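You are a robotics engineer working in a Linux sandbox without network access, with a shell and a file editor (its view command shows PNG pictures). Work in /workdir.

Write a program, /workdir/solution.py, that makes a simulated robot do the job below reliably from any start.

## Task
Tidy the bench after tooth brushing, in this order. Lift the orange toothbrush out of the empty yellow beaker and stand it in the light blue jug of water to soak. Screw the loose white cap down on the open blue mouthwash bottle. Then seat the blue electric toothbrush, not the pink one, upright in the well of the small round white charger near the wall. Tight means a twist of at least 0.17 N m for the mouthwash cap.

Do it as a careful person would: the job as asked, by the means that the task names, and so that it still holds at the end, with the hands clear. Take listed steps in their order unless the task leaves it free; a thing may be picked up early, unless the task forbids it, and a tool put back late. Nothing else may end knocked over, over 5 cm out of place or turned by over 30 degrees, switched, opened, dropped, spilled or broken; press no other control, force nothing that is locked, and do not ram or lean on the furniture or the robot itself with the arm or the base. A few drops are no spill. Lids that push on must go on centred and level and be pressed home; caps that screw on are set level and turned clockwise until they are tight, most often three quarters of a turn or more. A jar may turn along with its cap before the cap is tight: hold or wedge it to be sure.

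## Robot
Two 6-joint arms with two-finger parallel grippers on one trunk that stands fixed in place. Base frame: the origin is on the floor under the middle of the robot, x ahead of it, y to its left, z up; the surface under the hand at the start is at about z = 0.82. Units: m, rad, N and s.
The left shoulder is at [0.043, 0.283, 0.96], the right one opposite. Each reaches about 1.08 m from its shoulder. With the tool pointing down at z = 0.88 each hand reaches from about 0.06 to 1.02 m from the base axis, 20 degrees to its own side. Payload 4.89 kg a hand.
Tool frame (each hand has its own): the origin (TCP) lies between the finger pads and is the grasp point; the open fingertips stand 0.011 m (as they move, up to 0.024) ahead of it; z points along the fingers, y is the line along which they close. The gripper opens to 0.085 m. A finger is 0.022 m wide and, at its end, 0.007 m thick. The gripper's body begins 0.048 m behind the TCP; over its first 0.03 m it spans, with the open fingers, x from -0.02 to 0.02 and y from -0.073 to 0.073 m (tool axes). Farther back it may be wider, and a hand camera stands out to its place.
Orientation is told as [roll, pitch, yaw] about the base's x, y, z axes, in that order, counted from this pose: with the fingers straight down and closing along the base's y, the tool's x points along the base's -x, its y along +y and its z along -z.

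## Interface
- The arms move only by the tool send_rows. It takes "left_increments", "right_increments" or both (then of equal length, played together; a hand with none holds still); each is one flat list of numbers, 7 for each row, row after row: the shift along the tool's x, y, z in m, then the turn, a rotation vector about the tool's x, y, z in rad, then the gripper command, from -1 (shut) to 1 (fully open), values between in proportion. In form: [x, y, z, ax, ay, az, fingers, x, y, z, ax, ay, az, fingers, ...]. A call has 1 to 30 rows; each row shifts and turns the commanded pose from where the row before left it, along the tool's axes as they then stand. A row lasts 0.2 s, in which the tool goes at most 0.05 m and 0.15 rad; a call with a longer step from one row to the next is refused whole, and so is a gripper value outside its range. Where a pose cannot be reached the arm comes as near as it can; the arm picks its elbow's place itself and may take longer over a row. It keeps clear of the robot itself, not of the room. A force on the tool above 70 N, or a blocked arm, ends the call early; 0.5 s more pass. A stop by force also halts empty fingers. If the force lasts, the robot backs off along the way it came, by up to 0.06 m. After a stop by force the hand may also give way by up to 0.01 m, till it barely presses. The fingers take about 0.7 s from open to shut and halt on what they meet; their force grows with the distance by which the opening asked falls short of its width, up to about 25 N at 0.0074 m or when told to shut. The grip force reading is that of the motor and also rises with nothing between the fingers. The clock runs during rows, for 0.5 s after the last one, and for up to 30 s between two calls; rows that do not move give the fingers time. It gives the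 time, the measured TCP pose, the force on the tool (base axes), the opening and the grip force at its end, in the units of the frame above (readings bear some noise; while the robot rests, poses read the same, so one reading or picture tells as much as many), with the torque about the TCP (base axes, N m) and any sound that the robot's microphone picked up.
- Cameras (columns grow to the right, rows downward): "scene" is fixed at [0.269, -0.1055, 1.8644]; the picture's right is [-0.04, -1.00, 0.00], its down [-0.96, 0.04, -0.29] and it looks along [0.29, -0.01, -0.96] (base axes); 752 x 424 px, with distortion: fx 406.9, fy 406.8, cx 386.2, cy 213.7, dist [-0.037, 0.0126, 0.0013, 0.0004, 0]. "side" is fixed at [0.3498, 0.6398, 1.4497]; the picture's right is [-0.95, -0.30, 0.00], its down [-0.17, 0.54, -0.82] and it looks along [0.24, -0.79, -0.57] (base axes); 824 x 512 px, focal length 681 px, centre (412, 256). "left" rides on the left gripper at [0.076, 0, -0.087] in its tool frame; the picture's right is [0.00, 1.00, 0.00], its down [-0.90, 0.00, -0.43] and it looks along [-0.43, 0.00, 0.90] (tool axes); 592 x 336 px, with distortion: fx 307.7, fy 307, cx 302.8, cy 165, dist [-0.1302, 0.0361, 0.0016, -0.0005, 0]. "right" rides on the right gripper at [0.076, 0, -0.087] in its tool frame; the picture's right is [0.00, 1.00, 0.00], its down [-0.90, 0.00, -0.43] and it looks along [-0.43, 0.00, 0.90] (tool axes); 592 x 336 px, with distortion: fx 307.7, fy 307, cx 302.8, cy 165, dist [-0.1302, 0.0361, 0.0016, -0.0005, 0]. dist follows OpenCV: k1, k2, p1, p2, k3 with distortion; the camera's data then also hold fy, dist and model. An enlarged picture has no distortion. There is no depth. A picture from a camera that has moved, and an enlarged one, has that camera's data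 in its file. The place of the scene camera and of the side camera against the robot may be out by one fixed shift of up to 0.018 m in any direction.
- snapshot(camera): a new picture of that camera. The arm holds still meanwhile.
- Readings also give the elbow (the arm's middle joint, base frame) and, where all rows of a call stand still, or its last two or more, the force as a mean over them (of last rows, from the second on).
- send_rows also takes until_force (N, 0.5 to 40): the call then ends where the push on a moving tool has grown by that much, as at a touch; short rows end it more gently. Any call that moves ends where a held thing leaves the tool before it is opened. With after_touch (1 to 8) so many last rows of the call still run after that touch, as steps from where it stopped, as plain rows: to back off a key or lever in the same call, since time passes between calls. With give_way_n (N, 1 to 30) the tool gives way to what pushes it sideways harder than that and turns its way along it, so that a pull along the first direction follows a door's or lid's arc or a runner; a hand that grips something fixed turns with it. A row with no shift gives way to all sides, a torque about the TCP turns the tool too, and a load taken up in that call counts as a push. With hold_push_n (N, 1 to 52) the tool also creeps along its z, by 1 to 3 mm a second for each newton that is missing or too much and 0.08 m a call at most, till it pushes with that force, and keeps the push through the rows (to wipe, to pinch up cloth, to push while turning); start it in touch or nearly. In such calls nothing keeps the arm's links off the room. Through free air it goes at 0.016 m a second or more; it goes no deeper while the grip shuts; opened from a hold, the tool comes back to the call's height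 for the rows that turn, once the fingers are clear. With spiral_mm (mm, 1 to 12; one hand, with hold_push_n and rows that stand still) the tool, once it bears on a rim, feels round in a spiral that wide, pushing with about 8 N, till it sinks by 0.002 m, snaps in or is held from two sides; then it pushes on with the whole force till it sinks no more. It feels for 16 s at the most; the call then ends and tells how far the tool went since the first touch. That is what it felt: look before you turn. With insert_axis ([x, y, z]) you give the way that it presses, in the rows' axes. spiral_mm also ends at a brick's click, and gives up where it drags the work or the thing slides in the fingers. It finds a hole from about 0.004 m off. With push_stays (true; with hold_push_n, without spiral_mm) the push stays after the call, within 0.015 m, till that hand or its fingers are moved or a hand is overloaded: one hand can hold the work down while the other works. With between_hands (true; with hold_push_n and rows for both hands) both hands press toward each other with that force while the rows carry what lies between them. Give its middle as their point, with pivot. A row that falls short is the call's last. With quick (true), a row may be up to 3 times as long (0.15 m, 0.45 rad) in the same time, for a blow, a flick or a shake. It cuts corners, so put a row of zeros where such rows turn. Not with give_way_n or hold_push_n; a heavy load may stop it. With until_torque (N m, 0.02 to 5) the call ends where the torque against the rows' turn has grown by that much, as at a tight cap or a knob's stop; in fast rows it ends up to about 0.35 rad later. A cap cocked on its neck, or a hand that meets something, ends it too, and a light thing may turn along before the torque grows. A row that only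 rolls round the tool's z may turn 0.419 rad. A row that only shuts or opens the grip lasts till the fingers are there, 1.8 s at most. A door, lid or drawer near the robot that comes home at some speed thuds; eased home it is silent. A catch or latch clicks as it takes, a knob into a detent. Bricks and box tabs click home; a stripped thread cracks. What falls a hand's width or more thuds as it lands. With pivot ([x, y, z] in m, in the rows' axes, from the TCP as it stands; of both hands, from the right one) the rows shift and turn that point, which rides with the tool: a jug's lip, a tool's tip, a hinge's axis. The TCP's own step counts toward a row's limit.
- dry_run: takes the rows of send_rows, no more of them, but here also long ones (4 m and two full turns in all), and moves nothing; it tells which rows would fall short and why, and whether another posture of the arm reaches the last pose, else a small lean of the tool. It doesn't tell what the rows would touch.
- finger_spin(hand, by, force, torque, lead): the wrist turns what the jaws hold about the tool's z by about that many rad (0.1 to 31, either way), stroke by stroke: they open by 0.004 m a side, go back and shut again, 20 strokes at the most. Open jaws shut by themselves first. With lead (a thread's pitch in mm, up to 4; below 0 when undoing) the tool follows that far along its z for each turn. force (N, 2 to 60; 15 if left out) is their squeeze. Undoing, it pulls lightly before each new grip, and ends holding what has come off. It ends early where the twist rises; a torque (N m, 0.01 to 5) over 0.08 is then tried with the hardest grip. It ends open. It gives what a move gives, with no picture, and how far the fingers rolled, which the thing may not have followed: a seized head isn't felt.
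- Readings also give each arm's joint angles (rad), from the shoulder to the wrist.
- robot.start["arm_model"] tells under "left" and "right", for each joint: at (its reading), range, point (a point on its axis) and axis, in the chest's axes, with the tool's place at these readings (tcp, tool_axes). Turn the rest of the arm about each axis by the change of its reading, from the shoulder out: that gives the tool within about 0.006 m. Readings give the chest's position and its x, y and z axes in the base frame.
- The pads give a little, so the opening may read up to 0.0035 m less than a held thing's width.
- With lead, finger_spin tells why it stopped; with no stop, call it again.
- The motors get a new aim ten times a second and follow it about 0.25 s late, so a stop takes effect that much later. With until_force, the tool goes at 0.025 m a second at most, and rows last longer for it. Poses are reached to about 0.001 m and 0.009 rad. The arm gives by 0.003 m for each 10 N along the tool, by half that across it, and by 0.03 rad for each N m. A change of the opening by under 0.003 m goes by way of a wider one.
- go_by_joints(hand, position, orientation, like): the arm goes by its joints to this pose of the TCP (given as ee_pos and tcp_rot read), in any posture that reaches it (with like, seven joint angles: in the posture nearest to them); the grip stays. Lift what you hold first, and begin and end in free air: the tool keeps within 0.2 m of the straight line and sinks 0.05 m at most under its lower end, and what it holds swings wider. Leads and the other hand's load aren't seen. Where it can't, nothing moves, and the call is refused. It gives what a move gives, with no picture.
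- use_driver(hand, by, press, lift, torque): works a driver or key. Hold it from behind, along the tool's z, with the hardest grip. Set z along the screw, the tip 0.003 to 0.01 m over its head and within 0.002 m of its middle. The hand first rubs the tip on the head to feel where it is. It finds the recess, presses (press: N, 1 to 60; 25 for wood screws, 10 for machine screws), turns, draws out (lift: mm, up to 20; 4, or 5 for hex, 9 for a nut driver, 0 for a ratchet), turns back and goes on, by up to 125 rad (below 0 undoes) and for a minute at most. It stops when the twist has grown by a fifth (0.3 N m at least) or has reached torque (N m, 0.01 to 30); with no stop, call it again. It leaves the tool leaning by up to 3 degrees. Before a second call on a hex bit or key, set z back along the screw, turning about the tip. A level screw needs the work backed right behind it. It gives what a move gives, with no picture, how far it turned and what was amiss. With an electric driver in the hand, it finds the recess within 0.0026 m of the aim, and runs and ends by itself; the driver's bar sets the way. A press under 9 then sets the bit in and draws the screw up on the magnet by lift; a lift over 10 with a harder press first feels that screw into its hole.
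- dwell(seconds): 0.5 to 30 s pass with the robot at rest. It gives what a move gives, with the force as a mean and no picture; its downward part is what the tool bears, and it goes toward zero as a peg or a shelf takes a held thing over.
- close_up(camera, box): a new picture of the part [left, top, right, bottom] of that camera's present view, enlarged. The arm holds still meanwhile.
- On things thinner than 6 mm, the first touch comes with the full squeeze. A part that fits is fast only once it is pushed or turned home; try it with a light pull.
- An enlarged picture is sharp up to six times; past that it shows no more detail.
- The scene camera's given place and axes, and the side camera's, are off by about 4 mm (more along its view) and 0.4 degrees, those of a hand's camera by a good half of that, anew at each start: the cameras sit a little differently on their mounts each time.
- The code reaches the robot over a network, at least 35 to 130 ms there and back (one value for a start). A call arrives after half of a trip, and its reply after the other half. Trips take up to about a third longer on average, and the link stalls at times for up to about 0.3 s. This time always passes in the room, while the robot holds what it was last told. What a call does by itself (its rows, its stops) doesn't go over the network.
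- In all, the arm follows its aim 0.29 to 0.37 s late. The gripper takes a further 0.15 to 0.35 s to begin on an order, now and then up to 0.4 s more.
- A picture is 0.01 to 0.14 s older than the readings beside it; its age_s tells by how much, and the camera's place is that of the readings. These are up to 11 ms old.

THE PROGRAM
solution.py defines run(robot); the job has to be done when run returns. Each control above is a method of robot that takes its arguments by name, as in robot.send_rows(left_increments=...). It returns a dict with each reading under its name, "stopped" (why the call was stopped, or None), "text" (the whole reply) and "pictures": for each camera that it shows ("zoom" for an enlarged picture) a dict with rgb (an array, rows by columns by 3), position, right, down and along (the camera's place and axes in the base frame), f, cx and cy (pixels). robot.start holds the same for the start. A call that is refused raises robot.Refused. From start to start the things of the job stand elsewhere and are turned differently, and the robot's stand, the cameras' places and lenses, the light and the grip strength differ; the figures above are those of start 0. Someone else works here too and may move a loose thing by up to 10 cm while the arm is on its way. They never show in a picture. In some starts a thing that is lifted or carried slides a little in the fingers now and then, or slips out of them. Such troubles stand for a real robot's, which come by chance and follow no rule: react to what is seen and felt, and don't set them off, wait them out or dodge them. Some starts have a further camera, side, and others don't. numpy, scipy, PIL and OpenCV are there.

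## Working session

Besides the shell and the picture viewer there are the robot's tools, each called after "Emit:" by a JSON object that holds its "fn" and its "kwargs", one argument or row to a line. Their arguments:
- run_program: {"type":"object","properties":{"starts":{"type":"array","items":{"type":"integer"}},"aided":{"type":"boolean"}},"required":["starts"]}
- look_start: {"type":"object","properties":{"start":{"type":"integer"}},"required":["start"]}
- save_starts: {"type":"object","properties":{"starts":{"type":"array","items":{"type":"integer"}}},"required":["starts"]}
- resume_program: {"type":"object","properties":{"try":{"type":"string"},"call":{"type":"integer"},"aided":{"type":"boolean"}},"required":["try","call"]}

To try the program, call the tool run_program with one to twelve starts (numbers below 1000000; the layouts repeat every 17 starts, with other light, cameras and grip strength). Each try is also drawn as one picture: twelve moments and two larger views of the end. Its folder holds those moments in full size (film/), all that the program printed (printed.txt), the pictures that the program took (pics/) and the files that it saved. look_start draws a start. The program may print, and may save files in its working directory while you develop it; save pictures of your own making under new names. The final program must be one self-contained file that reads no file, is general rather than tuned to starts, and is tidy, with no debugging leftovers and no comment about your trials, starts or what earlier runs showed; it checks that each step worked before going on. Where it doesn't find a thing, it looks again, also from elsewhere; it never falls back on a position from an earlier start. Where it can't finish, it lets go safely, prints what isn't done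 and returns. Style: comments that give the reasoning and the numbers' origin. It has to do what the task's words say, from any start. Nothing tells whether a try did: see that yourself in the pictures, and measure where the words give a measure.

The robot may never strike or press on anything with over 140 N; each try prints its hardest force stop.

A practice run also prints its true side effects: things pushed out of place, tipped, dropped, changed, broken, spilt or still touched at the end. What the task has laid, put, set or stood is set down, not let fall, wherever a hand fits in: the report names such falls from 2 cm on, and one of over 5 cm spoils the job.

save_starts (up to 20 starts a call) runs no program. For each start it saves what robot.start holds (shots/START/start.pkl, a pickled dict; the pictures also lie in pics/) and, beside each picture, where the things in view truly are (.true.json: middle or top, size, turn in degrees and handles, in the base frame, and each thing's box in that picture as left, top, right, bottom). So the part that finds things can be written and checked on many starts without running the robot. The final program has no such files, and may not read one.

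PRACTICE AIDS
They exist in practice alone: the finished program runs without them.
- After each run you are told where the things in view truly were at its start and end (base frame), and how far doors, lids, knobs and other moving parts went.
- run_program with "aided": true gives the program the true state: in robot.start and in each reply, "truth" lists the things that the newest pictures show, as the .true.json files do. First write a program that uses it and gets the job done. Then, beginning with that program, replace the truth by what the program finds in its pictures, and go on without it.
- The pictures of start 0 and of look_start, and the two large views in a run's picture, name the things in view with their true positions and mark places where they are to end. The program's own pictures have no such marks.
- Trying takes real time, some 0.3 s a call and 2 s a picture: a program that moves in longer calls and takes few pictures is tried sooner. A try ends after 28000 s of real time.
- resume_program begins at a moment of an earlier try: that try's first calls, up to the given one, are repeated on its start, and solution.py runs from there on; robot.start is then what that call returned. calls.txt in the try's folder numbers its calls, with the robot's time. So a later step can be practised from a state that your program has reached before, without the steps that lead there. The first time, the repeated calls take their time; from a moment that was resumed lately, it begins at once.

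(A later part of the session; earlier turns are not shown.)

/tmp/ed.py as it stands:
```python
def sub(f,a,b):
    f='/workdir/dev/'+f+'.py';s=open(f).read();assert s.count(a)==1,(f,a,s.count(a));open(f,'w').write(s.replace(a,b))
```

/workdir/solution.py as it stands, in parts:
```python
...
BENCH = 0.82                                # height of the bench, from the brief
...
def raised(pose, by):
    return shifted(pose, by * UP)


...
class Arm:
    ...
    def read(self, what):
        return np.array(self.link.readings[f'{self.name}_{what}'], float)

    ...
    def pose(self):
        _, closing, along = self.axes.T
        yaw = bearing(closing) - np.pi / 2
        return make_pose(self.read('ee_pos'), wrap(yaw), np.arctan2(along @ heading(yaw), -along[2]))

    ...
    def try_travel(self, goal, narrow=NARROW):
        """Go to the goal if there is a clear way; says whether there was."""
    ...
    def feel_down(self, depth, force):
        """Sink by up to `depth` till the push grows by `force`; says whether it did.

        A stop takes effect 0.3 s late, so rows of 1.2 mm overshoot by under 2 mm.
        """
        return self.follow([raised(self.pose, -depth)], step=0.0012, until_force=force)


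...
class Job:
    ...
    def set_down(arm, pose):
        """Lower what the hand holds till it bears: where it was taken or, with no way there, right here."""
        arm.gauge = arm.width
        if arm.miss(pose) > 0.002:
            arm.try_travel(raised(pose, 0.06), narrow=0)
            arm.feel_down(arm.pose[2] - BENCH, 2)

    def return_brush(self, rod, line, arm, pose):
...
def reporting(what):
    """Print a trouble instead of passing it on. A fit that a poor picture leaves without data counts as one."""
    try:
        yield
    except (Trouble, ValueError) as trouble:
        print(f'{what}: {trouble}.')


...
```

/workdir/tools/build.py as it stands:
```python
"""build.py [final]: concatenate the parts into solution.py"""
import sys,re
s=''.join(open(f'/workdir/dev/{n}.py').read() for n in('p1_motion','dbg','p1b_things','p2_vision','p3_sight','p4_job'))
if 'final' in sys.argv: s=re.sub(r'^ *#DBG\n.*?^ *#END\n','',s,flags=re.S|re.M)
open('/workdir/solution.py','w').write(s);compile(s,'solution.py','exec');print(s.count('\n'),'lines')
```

Emit:
{"fn": "run_program", "kwargs": {
  "starts": [600,603,605],
  "aided": true
}}

```text
start 600: the program crashed; ended at 179 s after 157 calls; force stops 0; side effects: none; picture: runs/047_start600/film.png
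truly, at the start (base frame, m): toothbrush middle [0.5, -0.072, 0.918], turned -90.0 degrees; mouthwash bottle middle [0.648, 0.367, 0.874], turned 0.0 degrees; electric toothbrush middle [0.77, 0.2, 0.941], turned -90.0 degrees; toothbrush charger well top [0.905, 0.176, 0.834], turned 142.0 degrees; beaker middle [0.5, -0.07, 0.865], turned -90.0 degrees; nail polish cap middle [0.65, -0.05, 0.858], turned -90.0 degrees; mouthwash cap middle [0.655, 0.22, 0.982], turned -90.0 degrees; hand soap pump middle [0.654, 0.1, 0.975], slid to -0.0 (shut 0.0, open 0.012); nail polish bottle middle [0.65, -0.05, 0.837], turned -90.0 degrees; wax pot middle [0.69, -0.222, 0.864], turned -110.0 degrees; gel nail tip middle [0.74, -0.033, 0.849], turned -90.0 degrees; hand soap bottle middle [0.665, 0.1, 0.886], turned -90.0 degrees; mouthwash bottle middle [0.655, 0.22, 0.904], turned -90.0 degrees; gel nail tip middle [0.74, -0.014, 0.849], turned -90.0 degrees; gel nail tip middle [0.74, 0.005, 0.849], turned -90.0 degrees; mouthwash cap middle [0.47, 0.08, 0.829], turned -90.0 degrees
truly, at the end (base frame, m): toothbrush middle [0.5, -0.072, 0.918], turned -90.0 degrees; mouthwash bottle middle [0.648, 0.367, 0.874], turned 0.0 degrees; electric toothbrush middle [0.769, 0.197, 0.941], turned -89.0 degrees; toothbrush charger well top [0.905, 0.176, 0.834], turned 142.0 degrees; hand soap pump middle [0.654, 0.1, 0.975], slid to -0.0 (shut 0.0, open 0.012); toothbrush key middle [0.753, 0.135, 0.92], slid to -0.0 (shut 0.0, open 0.003); mouthwash cap middle [0.655, 0.22, 0.982], turned -90.0 degrees; toothbrush key middle [0.752, 0.197, 0.92], slid to -0.0 (shut 0.0, open 0.003); hand soap bottle middle [0.665, 0.1, 0.886], turned -90.0 degrees; electric toothbrush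 middle [0.77, 0.135, 0.941], turned -90.0 degrees; gel nail tip middle [0.74, 0.043, 0.849], turned -90.0 degrees; mouthwash bottle middle [0.655, 0.22, 0.904], turned -90.0 degrees; gel nail tip middle [0.74, 0.024, 0.849], turned -90.0 degrees; gel nail tip middle [0.74, 0.005, 0.849], turned -90.0 degrees; gel nail tip middle [0.74, -0.014, 0.849], turned -90.0 degrees; nail polish cap middle [0.65, -0.05, 0.858], turned -90.0 degrees
truly, parts that move: hand soap pump slides from 0 (shut) to 12 (open) mm: -0 at the start, -0 to -0 on the way, -0 at the end; toothbrush key slides from 0 (shut) to 3 (open) mm: -0 at the start, -0 to -0 on the way, -0 at the end; sun cream flip lid turns from 0 (shut) to 150 (open) degrees: -0 at the start, -0 to -0 on the way, -0 at the end; hand cream flip lid turns from 0 (shut) to 150 (open) degrees: -0 at the start, -0 to -0 on the way, -0 at the end; nail lamp key slides from 0 (shut) to 3 (open) mm: -0 at the start, -0 to -0 on the way, -0 at the end; makeup mirror head turns from 0 (shut) to 35 (open) degrees: -0 at the start, -0 to -0 on the way, -0 at the end; wax warmer dial turns from 0 (shut) to 180 (open) degrees: 0 at the start, 0 to 0 on the way, 0 at the end; straightener arm turns from -9 (shut) to 0 (open) degrees: -9 at the start, -9 to -9 on the way, -9 at the end
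  SLID electric toothbrush [-7.9 -1.3 -9.5] t 158.5 w 0.0096 ([0.77, 0.198, 0.941], -89.0, 1)
Trouble: the left arm did not arrive: it fell short.
Could not put it back: the left arm did not arrive: it fell short.
BACK Line(foot=array([0.768 , 0.1965, 0.8203]), axis=array([ 0.0011, -0.0026, -1.    ])) ([0.769, 0.197, 0.941

Traceback (most recent call last):
  File "solution.py", line 2066, in run
    run_(robot)
    ~~~~^^^^^^^
  File "solution.py", line 2118, in run_
    raise SystemError('end of test')
SystemError: end of test

start 603: the program crashed; ended at 223 s after 188 calls; force stops 0; side effects: none; picture: runs/047_start603/film.png
truly, at the start (base frame, m): toothbrush middle [0.45, -0.022, 0.918], turned -90.0 degrees; mouthwash bottle middle [0.358, 0.179, 0.874], turned 93.0 degrees; electric toothbrush middle [0.72, 0.25, 0.941], turned -90.0 degrees; toothbrush charger well top [0.85, 0.227, 0.834], turned 176.0 degrees; mouthwash cap middle [0.605, 0.27, 0.982], turned -90.0 degrees; hand soap pump middle [0.604, 0.15, 0.975], slid to -0.0 (shut 0.0, open 0.012); mouthwash bottle middle [0.605, 0.27, 0.904], turned -90.0 degrees; toothbrush key middle [0.703, 0.25, 0.92], slid to -0.0 (shut 0.0, open 0.003); toothbrush key middle [0.703, 0.185, 0.92], slid to -0.0 (shut 0.0, open 0.003); hand soap bottle middle [0.615, 0.15, 0.886], turned -90.0 degrees; nail polish cap middle [0.6, 0.0, 0.858], turned -90.0 degrees; wax pot middle [0.64, -0.172, 0.864], turned -110.0 degrees; beaker middle [0.45, -0.02, 0.865], turned -90.0 degrees; electric toothbrush middle [0.72, 0.185, 0.941], turned -90.0 degrees; nail polish bottle middle [0.6, 0.0, 0.837], turned -90.0 degrees; mouthwash cap middle [0.42, 0.13, 0.829], turned -90.0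 degrees
truly, at the end (base frame, m): toothbrush middle [0.45, -0.022, 0.918], turned -90.0 degrees; mouthwash bottle middle [0.358, 0.179, 0.874], turned 93.0 degrees; electric toothbrush middle [0.721, 0.248, 0.941], turned -90.0 degrees; toothbrush charger well top [0.85, 0.227, 0.834], turned 176.0 degrees; hand cream flip lid middle [0.973, 0.249, 1.273], turned to -0.0 degrees (shut 0.0, open 150.0); hand cream flip lid middle [0.971, 0.182, 1.273], turned to -0.0 degrees (shut 0.0, open 150.0); hand cream tube middle [0.973, 0.249, 1.328], turned 103.0 degrees; hand cream tube middle [0.971, 0.182, 1.328], turned -100.0 degrees; body lotion bottle middle [0.972, 0.319, 1.346], turned -83.0 degrees; steamer nozzle middle [0.911, 0.355, 1.056], turned to -0.0 degrees (shut 0.0, open 45.0); sun cream flip lid middle [0.981, 0.12, 1.273], turned to -0.0 degrees (shut 0.0, open 150.0); sun cream tube middle [0.981, 0.12, 1.335], turned -84.0 degrees; mouthwash cap middle [0.605, 0.27, 0.982], turned -90.0 degrees; baby oil bottle middle [0.976, 0.042, 1.333], turned -91.0 degrees; hand soap pump middle [0.604, 0.15, 0.975], slid to -0.0 (shut 0.0, open 0.012); baby oil flip cap middle [0.975, 0.042, 1.399], turned to -0.0 degrees (shut 0.0, open 150.0)
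truly, parts that move: hand soap pump slides from 0 (shut) to 12 (open) mm: -0 at the start, -0 to -0 on the way, -0 at the end; toothbrush key slides from 0 (shut) to 3 (open) mm: -0 at the start, -0 to -0 on the way, -0 at the end; wax warmer dial turns from 0 (shut) to 180 (open) degrees: 0 at the start, 0 to 0 on the way, 0 at the end; sprung arm of the tongs turns from 0 (shut) to 12 (open) degrees: 12 at the start, 12 to 12 on the way, 12 at the end; nail lamp key slides from 0 (shut) to 3 (open) mm: -0 at the start, -0 to -0 on the way, -0 at the end; baby oil flip cap turns from 0 (shut) to 150 (open) degrees: -0 at the start, -0 to -0 on the way, -0 at the end; sun cream flip lid turns from 0 (shut) to 150 (open) degrees: -0 at the start, -0 to -0 on the way, -0 at the end; hand cream flip lid turns from 0 (shut) to 150 (open) degrees: -0 at the start, -0 to -0 on the way, -0 at the end
  SLID electric toothbrush [65.6  0.9 57.5] t 160.9 w 0.0115 ([0.72, 0.25, 0.942], -90.0, 0)
HEAD 0.0115
Trouble: the left arm did not arrive: what it holds has slid in the fingers.
BACK Line(foot=array([0.7213, 0.2493, 0.8134]), axis=array([ 0.0067,  0.0063, -1.    ])) ([0.721, 0.248, 0.941

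Traceback (most recent call last):
  File "solution.py", line 2066, in run
    run_(robot)
    ~~~~^^^^^^^
  File "solution.py", line 2118, in run_
    raise SystemError('end of test')
SystemError: end of test

start 605: the program crashed; ended at 232 s after 183 calls; force stops 0; side effects: none; picture: runs/047_start605/film.png
truly, at the start (base frame, m): toothbrush middle [0.45, -0.072, 0.918], turned -90.0 degrees; mouthwash bottle middle [0.35, 0.037, 0.874], turned 12.0 degrees; electric toothbrush middle [0.72, 0.2, 0.941], turned -90.0 degrees; toothbrush charger well top [0.812, 0.176, 0.834], turned -119.0 degrees; mouthwash cap middle [0.605, 0.22, 0.982], turned -90.0 degrees; mouthwash bottle middle [0.605, 0.22, 0.904], turned -90.0 degrees; toothbrush key middle [0.703, 0.2, 0.92], slid to -0.0 (shut 0.0, open 0.003); hand soap pump middle [0.604, 0.1, 0.975], slid to -0.0 (shut 0.0, open 0.012); toothbrush key middle [0.703, 0.135, 0.92], slid to -0.0 (shut 0.0, open 0.003); electric toothbrush middle [0.72, 0.135, 0.941], turned -90.0 degrees; nail polish cap middle [0.6, -0.05, 0.858], turned -90.0 degrees; hand soap bottle middle [0.615, 0.1, 0.886], turned -90.0 degrees; beaker middle [0.45, -0.07, 0.865], turned -90.0 degrees; wax pot middle [0.64, -0.222, 0.864], turned -110.0 degrees; steamer nozzle middle [0.911, 0.305, 1.056], turned to -0.0 degrees (shut 0.0, open 45.0); steamer switch middle [0.781, 0.31, 0.836], turned to -9.0 degrees (shut -9.0, open 9.0)
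truly, at the end (base frame, m): toothbrush middle [0.45, -0.072, 0.918], turned -90.0 degrees; mouthwash bottle middle [0.35, 0.037, 0.874], turned 12.0 degrees; electric toothbrush middle [0.716, 0.201, 0.941], turned -90.0 degrees; toothbrush charger well top [0.812, 0.176, 0.834], turned -119.0 degrees; hand soap pump middle [0.604, 0.1, 0.975], slid to -0.0 (shut 0.0, open 0.012); mouthwash cap middle [0.605, 0.22, 0.982], turned -90.0 degrees; toothbrush key middle [0.703, 0.135, 0.92], slid to -0.0 (shut 0.0, open 0.003); toothbrush key middle [0.699, 0.201, 0.92], slid to -0.0 (shut 0.0, open 0.003); electric toothbrush middle [0.72, 0.135, 0.941], turned -90.0 degrees; hand soap bottle middle [0.615, 0.1, 0.886], turned -90.0 degrees; mouthwash bottle middle [0.605, 0.22, 0.904], turned -90.0 degrees; nail lamp key middle [0.83, -0.045, 0.921], slid to -0.0 (shut 0.0, open 0.003); gel nail tip middle [0.69, 0.043, 0.849], turned -90.0 degrees; gel nail tip middle [0.69, 0.024, 0.849], turned -90.0 degrees; gel nail tip middle [0.69, 0.005, 0.849], turned -90.0 degrees; gel nail tip middle [0.69, -0.014, 0.849], turned -90.0 degrees
truly, parts that move: toothbrush key slides from 0 (shut) to 3 (open) mm: -0 at the start, -0 to -0 on the way, -0 at the end; hand soap pump slides from 0 (shut) to 12 (open) mm: -0 at the start, -0 to -0 on the way, -0 at the end; steamer nozzle turns from 0 (shut) to 45 (open) degrees: -0 at the start, -0 to -0 on the way, -0 at the end; steamer switch turns from -9 (shut) to 9 (open) degrees: -9 at the start, -9 to -9 on the way, -9 at the end; wax warmer dial turns from 0 (shut) to 180 (open) degrees: 0 at the start, 0 to 0 on the way, 0 at the end; sprung arm of the tongs turns from 0 (shut) to 12 (open) degrees: 12 at the start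, 12 to 12 on the way, 12 at the end; nail lamp key slides from 0 (shut) to 3 (open) mm: -0 at the start, -0 to -0 on the way, -0 at the end; makeup mirror head turns from 0 (shut) to 35 (open) degrees: -0 at the start, -0 to -0 on the way, -0 at the end
  SLID electric toothbrush [65.   0.8 60.6] t 171.5 w 0.0116 ([0.721, 0.2, 0.942], -90.0, 0)
HEAD 0.0116
Trouble: the left arm did not arrive: what it holds has slid in the fingers.
BACK Line(foot=array([0.7158, 0.2003, 0.8207]), axis=array([ 0.0095,  0.0099, -0.9999])) ([0.716, 0.201, 0.941

Traceback (most recent call last):
  File "solution.py", line 2066, in run
    run_(robot)
    ~~~~^^^^^^^
  File "solution.py", line 2118, in run_
    raise SystemError('end of test')
SystemError: end of test
```

```bash
cd /workdir; cp dev/final_v5.py solution.py; for d in runs/047_*; do echo == $d; grep -v -E "mid_plane|fit_rod" $d/dbg.txt | cut -c1-230 | awk '/HEAD/{f=1} f' | head -30; done
```

```text
== runs/047_start600
== runs/047_start603
HEAD 0.0115
   left travel to [0.845 0.231 1.078] [-42.  48.] gaps [0.04] t 164.8
Trouble: the left arm did not arrive: what it holds has slid in the fingers.
   right travel to [0.642 0.211 1.21 ] [30. 30.] gaps [0.037] t 166.6
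   right travel to [0.748 0.128 1.182] [90. 42.] gaps [0.036] t 173.0
   right travel to [0.608 0.235 1.182] [15. 42.] gaps [0.036] t 176.0
   rod electric toothbrush 2062 [[0.7471, 0.2486, 0.9471], [0.745, 0.2553, 1.031]] len 0.084 std [0.0221 0.0092 0.0064] skew -0.01
  rod electric toothbrush [0.7444 0.2469 0.965  0.7461 0.263  1.0854 0.7478 0.2792 1.2058] ([0.747, 0.263, 1.083], -90.0, 8)
  hanging Line(foot=array([0.7444, 0.2469, 0.965 ]), axis=array([-0.0138, -0.133 , -0.991 ])) mid [0.7461 0.263  1.0854] ([0.747, 0.263, 1.083], -90.0, 8) pose [ 0.7206  0.2547  1.0494 -1.7015  0.8335] [ 0.7496  0.2821  1.1917 -1.
   right travel to [ 0.35 -0.6   1.2 ] [0. 0.] gaps [0.04, 0.04] t 179.3
   left travel to [0.721 0.255 1.109] [-97.  48.] gaps [0.04, 0.027] t 188.0
   stopped: stopped in row 22 (left hand): the force on the tool changed by as much as was asked; the commanded pose now lies on the row's line, as far along as t
   left travel to [0.745 0.352 1.205] [-90.  18.] gaps [0.04] t 208.5
   left travel to [0.651 0.257 1.205] [ 0. 18.] gaps [0.04] t 210.5
   left travel to [0.714 0.139 1.182] [75. 30.] gaps [0.04] t 214.1
   rod electric toothbrush 1750 [[0.7204, 0.2493, 0.9817], [0.7124, 0.2513, 0.823]] len 0.159 std [0.0363 0.0072 0.0049] skew 0.024
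   left travel to [0.755 0.252 1.233] [150. -12.] gaps [0.04, 0.04] t 217.4
   rod electric toothbrush 1618 [[0.7144, 0.2503, 0.82], [0.7222, 0.2477, 0.9758]] len 0.156 std [0.0395 0.0059 0.0057] skew -0.01
  rod electric toothbrush [0.7213 0.2493 0.8134 0.7205 0.2485 0.9349 0.7197 0.2477 1.0564] ([0.721, 0.248, 0.941], -90.0, 0)
BACK Line(foot=array([0.7213, 0.2493, 0.8134]), axis=array([ 0.0067,  0.0063, -1.    ])) ([0.721, 0.248, 0.941], -90.0, 0)
== runs/047_start605
HEAD 0.0116
   left travel to [0.808 0.18  1.077] [-63.  48.] gaps [0.04] t 175.5
Trouble: the left arm did not arrive: what it holds has slid in the fingers.
   right travel to [0.632 0.188 1.211] [15. 30.] gaps [0.04, 0.04] t 177.5
   right travel to [0.713 0.08  1.183] [75. 42.] gaps [0.04] t 184.1
   right travel to [0.606 0.22  1.183] [ 0. 42.] gaps [0.033] t 187.3
   rod electric toothbrush 2216 [[0.7518, 0.1914, 0.9458], [0.742, 0.1994, 1.0311]] len 0.086 std [0.0225 0.0128 0.0069] skew -0.012
  rod electric toothbrush [0.7487 0.1911 0.9619 0.7471 0.2076 1.0823 0.7455 0.2241 1.2027] ([0.749, 0.208, 1.082], -90.0, 8)
  hanging Line(foot=array([0.7487, 0.1911, 0.9619]), axis=array([ 0.0134, -0.1358, -0.9906])) mid [0.7471 0.2076 1.0823] ([0.749, 0.208, 1.082], -90.0, 8) pose [ 0.7182  0.2054  1.0537 -1.7063  0.826 ] [ 0.7511  0.2293  1.1916 -1.
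   right travel to [ 0.35 -0.6   1.2 ] [0. 0.] gaps [0.033, 0.04, 0.04] t 190.7
   left travel to [0.718 0.205 1.114] [-98.  47.] gaps [0.032, 0.027] t 201.0
   stopped: stopped in row 24 (left hand): the force on the tool changed by as much as was asked; the commanded pose now lies on the row's line, as far along as t
   left travel to [0.748 0.296 1.202] [-90.  18.] gaps [0.04] t 222.5
   left travel to [0.653 0.202 1.202] [ 0. 18.] gaps [0.04] t 224.7
   left travel to [0.675 0.076 1.151] [60. 42.] gaps [0.04] t 228.4
   rod electric toothbrush 2014 [[0.7193, 0.2034, 0.8614], [0.7123, 0.1975, 0.9732]] len 0.112 std [0.0261 0.0081 0.0065] skew -0.008
  rod electric toothbrush [0.7158 0.2003 0.8207 0.7146 0.1991 0.9422 0.7135 0.1978 1.0637] ([0.716, 0.201, 0.941], -90.0, 0)
BACK Line(foot=array([0.7158, 0.2003, 0.8207]), axis=array([ 0.0095,  0.0099, -0.9999])) ([0.716, 0.201, 0.941], -90.0, 0)
```

```bash
cd /workdir; grep -v -E "mid_plane|fit_rod|    grip" runs/047_start600/dbg.txt | cut -c1-200 | awk '/stays electric/{f=1} f' | head -12; sed -n 136,152p runs/047_start600/calls.txt | paste -sd' '
```

```text
  stays electric toothbrush [-0.      0.0001] [-0.     0.     0.001] ([0.77, 0.2, 0.941], -90.0, 0)
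  SLID electric toothbrush [-7.9 -1.3 -9.5] t 158.5 w 0.0096 ([0.77, 0.198, 0.941], -89.0, 1)
Trouble: the left arm did not arrive: it fell short.
   left travel to [0.77  0.205 1.024] [-98.  48.] gaps [0.034] t 158.5
Could not put it back: the left arm did not arrive: it fell short.
   left travel to [0.794 0.291 1.061] [-105.   18.] gaps [0.04] t 167.1
   left travel to [0.678 0.224 1.061] [-15.  18.] gaps [0.04] t 169.3
   left travel to [0.708 0.093 1.038] [60. 30.] gaps [0.04, 0.036] t 173.0
   rod electric toothbrush 2472 [[0.7716, 0.1981, 0.8406], [0.7665, 0.1962, 0.973]] len 0.132 std [0.033  0.0078 0.0066] skew -0.008
  rod electric toothbrush [0.768  0.1965 0.8203 0.7679 0.1968 0.9418 0.7678 0.1971 1.0633] ([0.769, 0.197, 0.941], -89.0, 0)
BACK Line(foot=array([0.768 , 0.1965, 0.8203]), axis=array([ 0.0011, -0.0026, -1.    ])) ([0.769, 0.197, 0.941], -89.0, 0)
136 150.4 s send_rows 137 151.6 s send_rows 138 152.8 s send_rows 139 154.6 s send_rows 140 156.5 s send_rows 141 158.5 s send_rows 142 158.7 s dry_run 143 159.9 s send_rows 144 162.5 s send_rows 145 164.5 s send_rows 146 167.1 s send_rows 147 167.2 s snapshot 148 167.5 s dry_run 149 169.3 s send_rows 150 169.4 s snapshot 151 169.7 s dry_run 152 173.0 s send_rows
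```

```bash
cd /workdir; python3 - <<'E'
exec(open('/tmp/ed.py').read())
sub('p4_job','''            arm.try_travel(raised(pose, 0.06), narrow=0)
            arm.feel_down(arm.pose[2] - BENCH, 2)
''','''            with reporting('Could not get back'):
                arm.try_travel(raised(pose, 0.06), narrow=0)
            arm.feel_down(arm.pose[2] - BENCH, 2)
''')
E
python3 tools/build.py final; python3 /tmp/unused.py; cp solution.py dev/final_v6.py; diff dev/final_v5.py solution.py; grep -c -i -E "truth|dbg|pickle" solution.py
```

```text
1949 lines
undefined set()
1501c1501,1502
<             arm.try_travel(raised(pose, 0.06), narrow=0)
---
>             with reporting('Could not get back'):
>                 arm.try_travel(raised(pose, 0.06), narrow=0)
0
```

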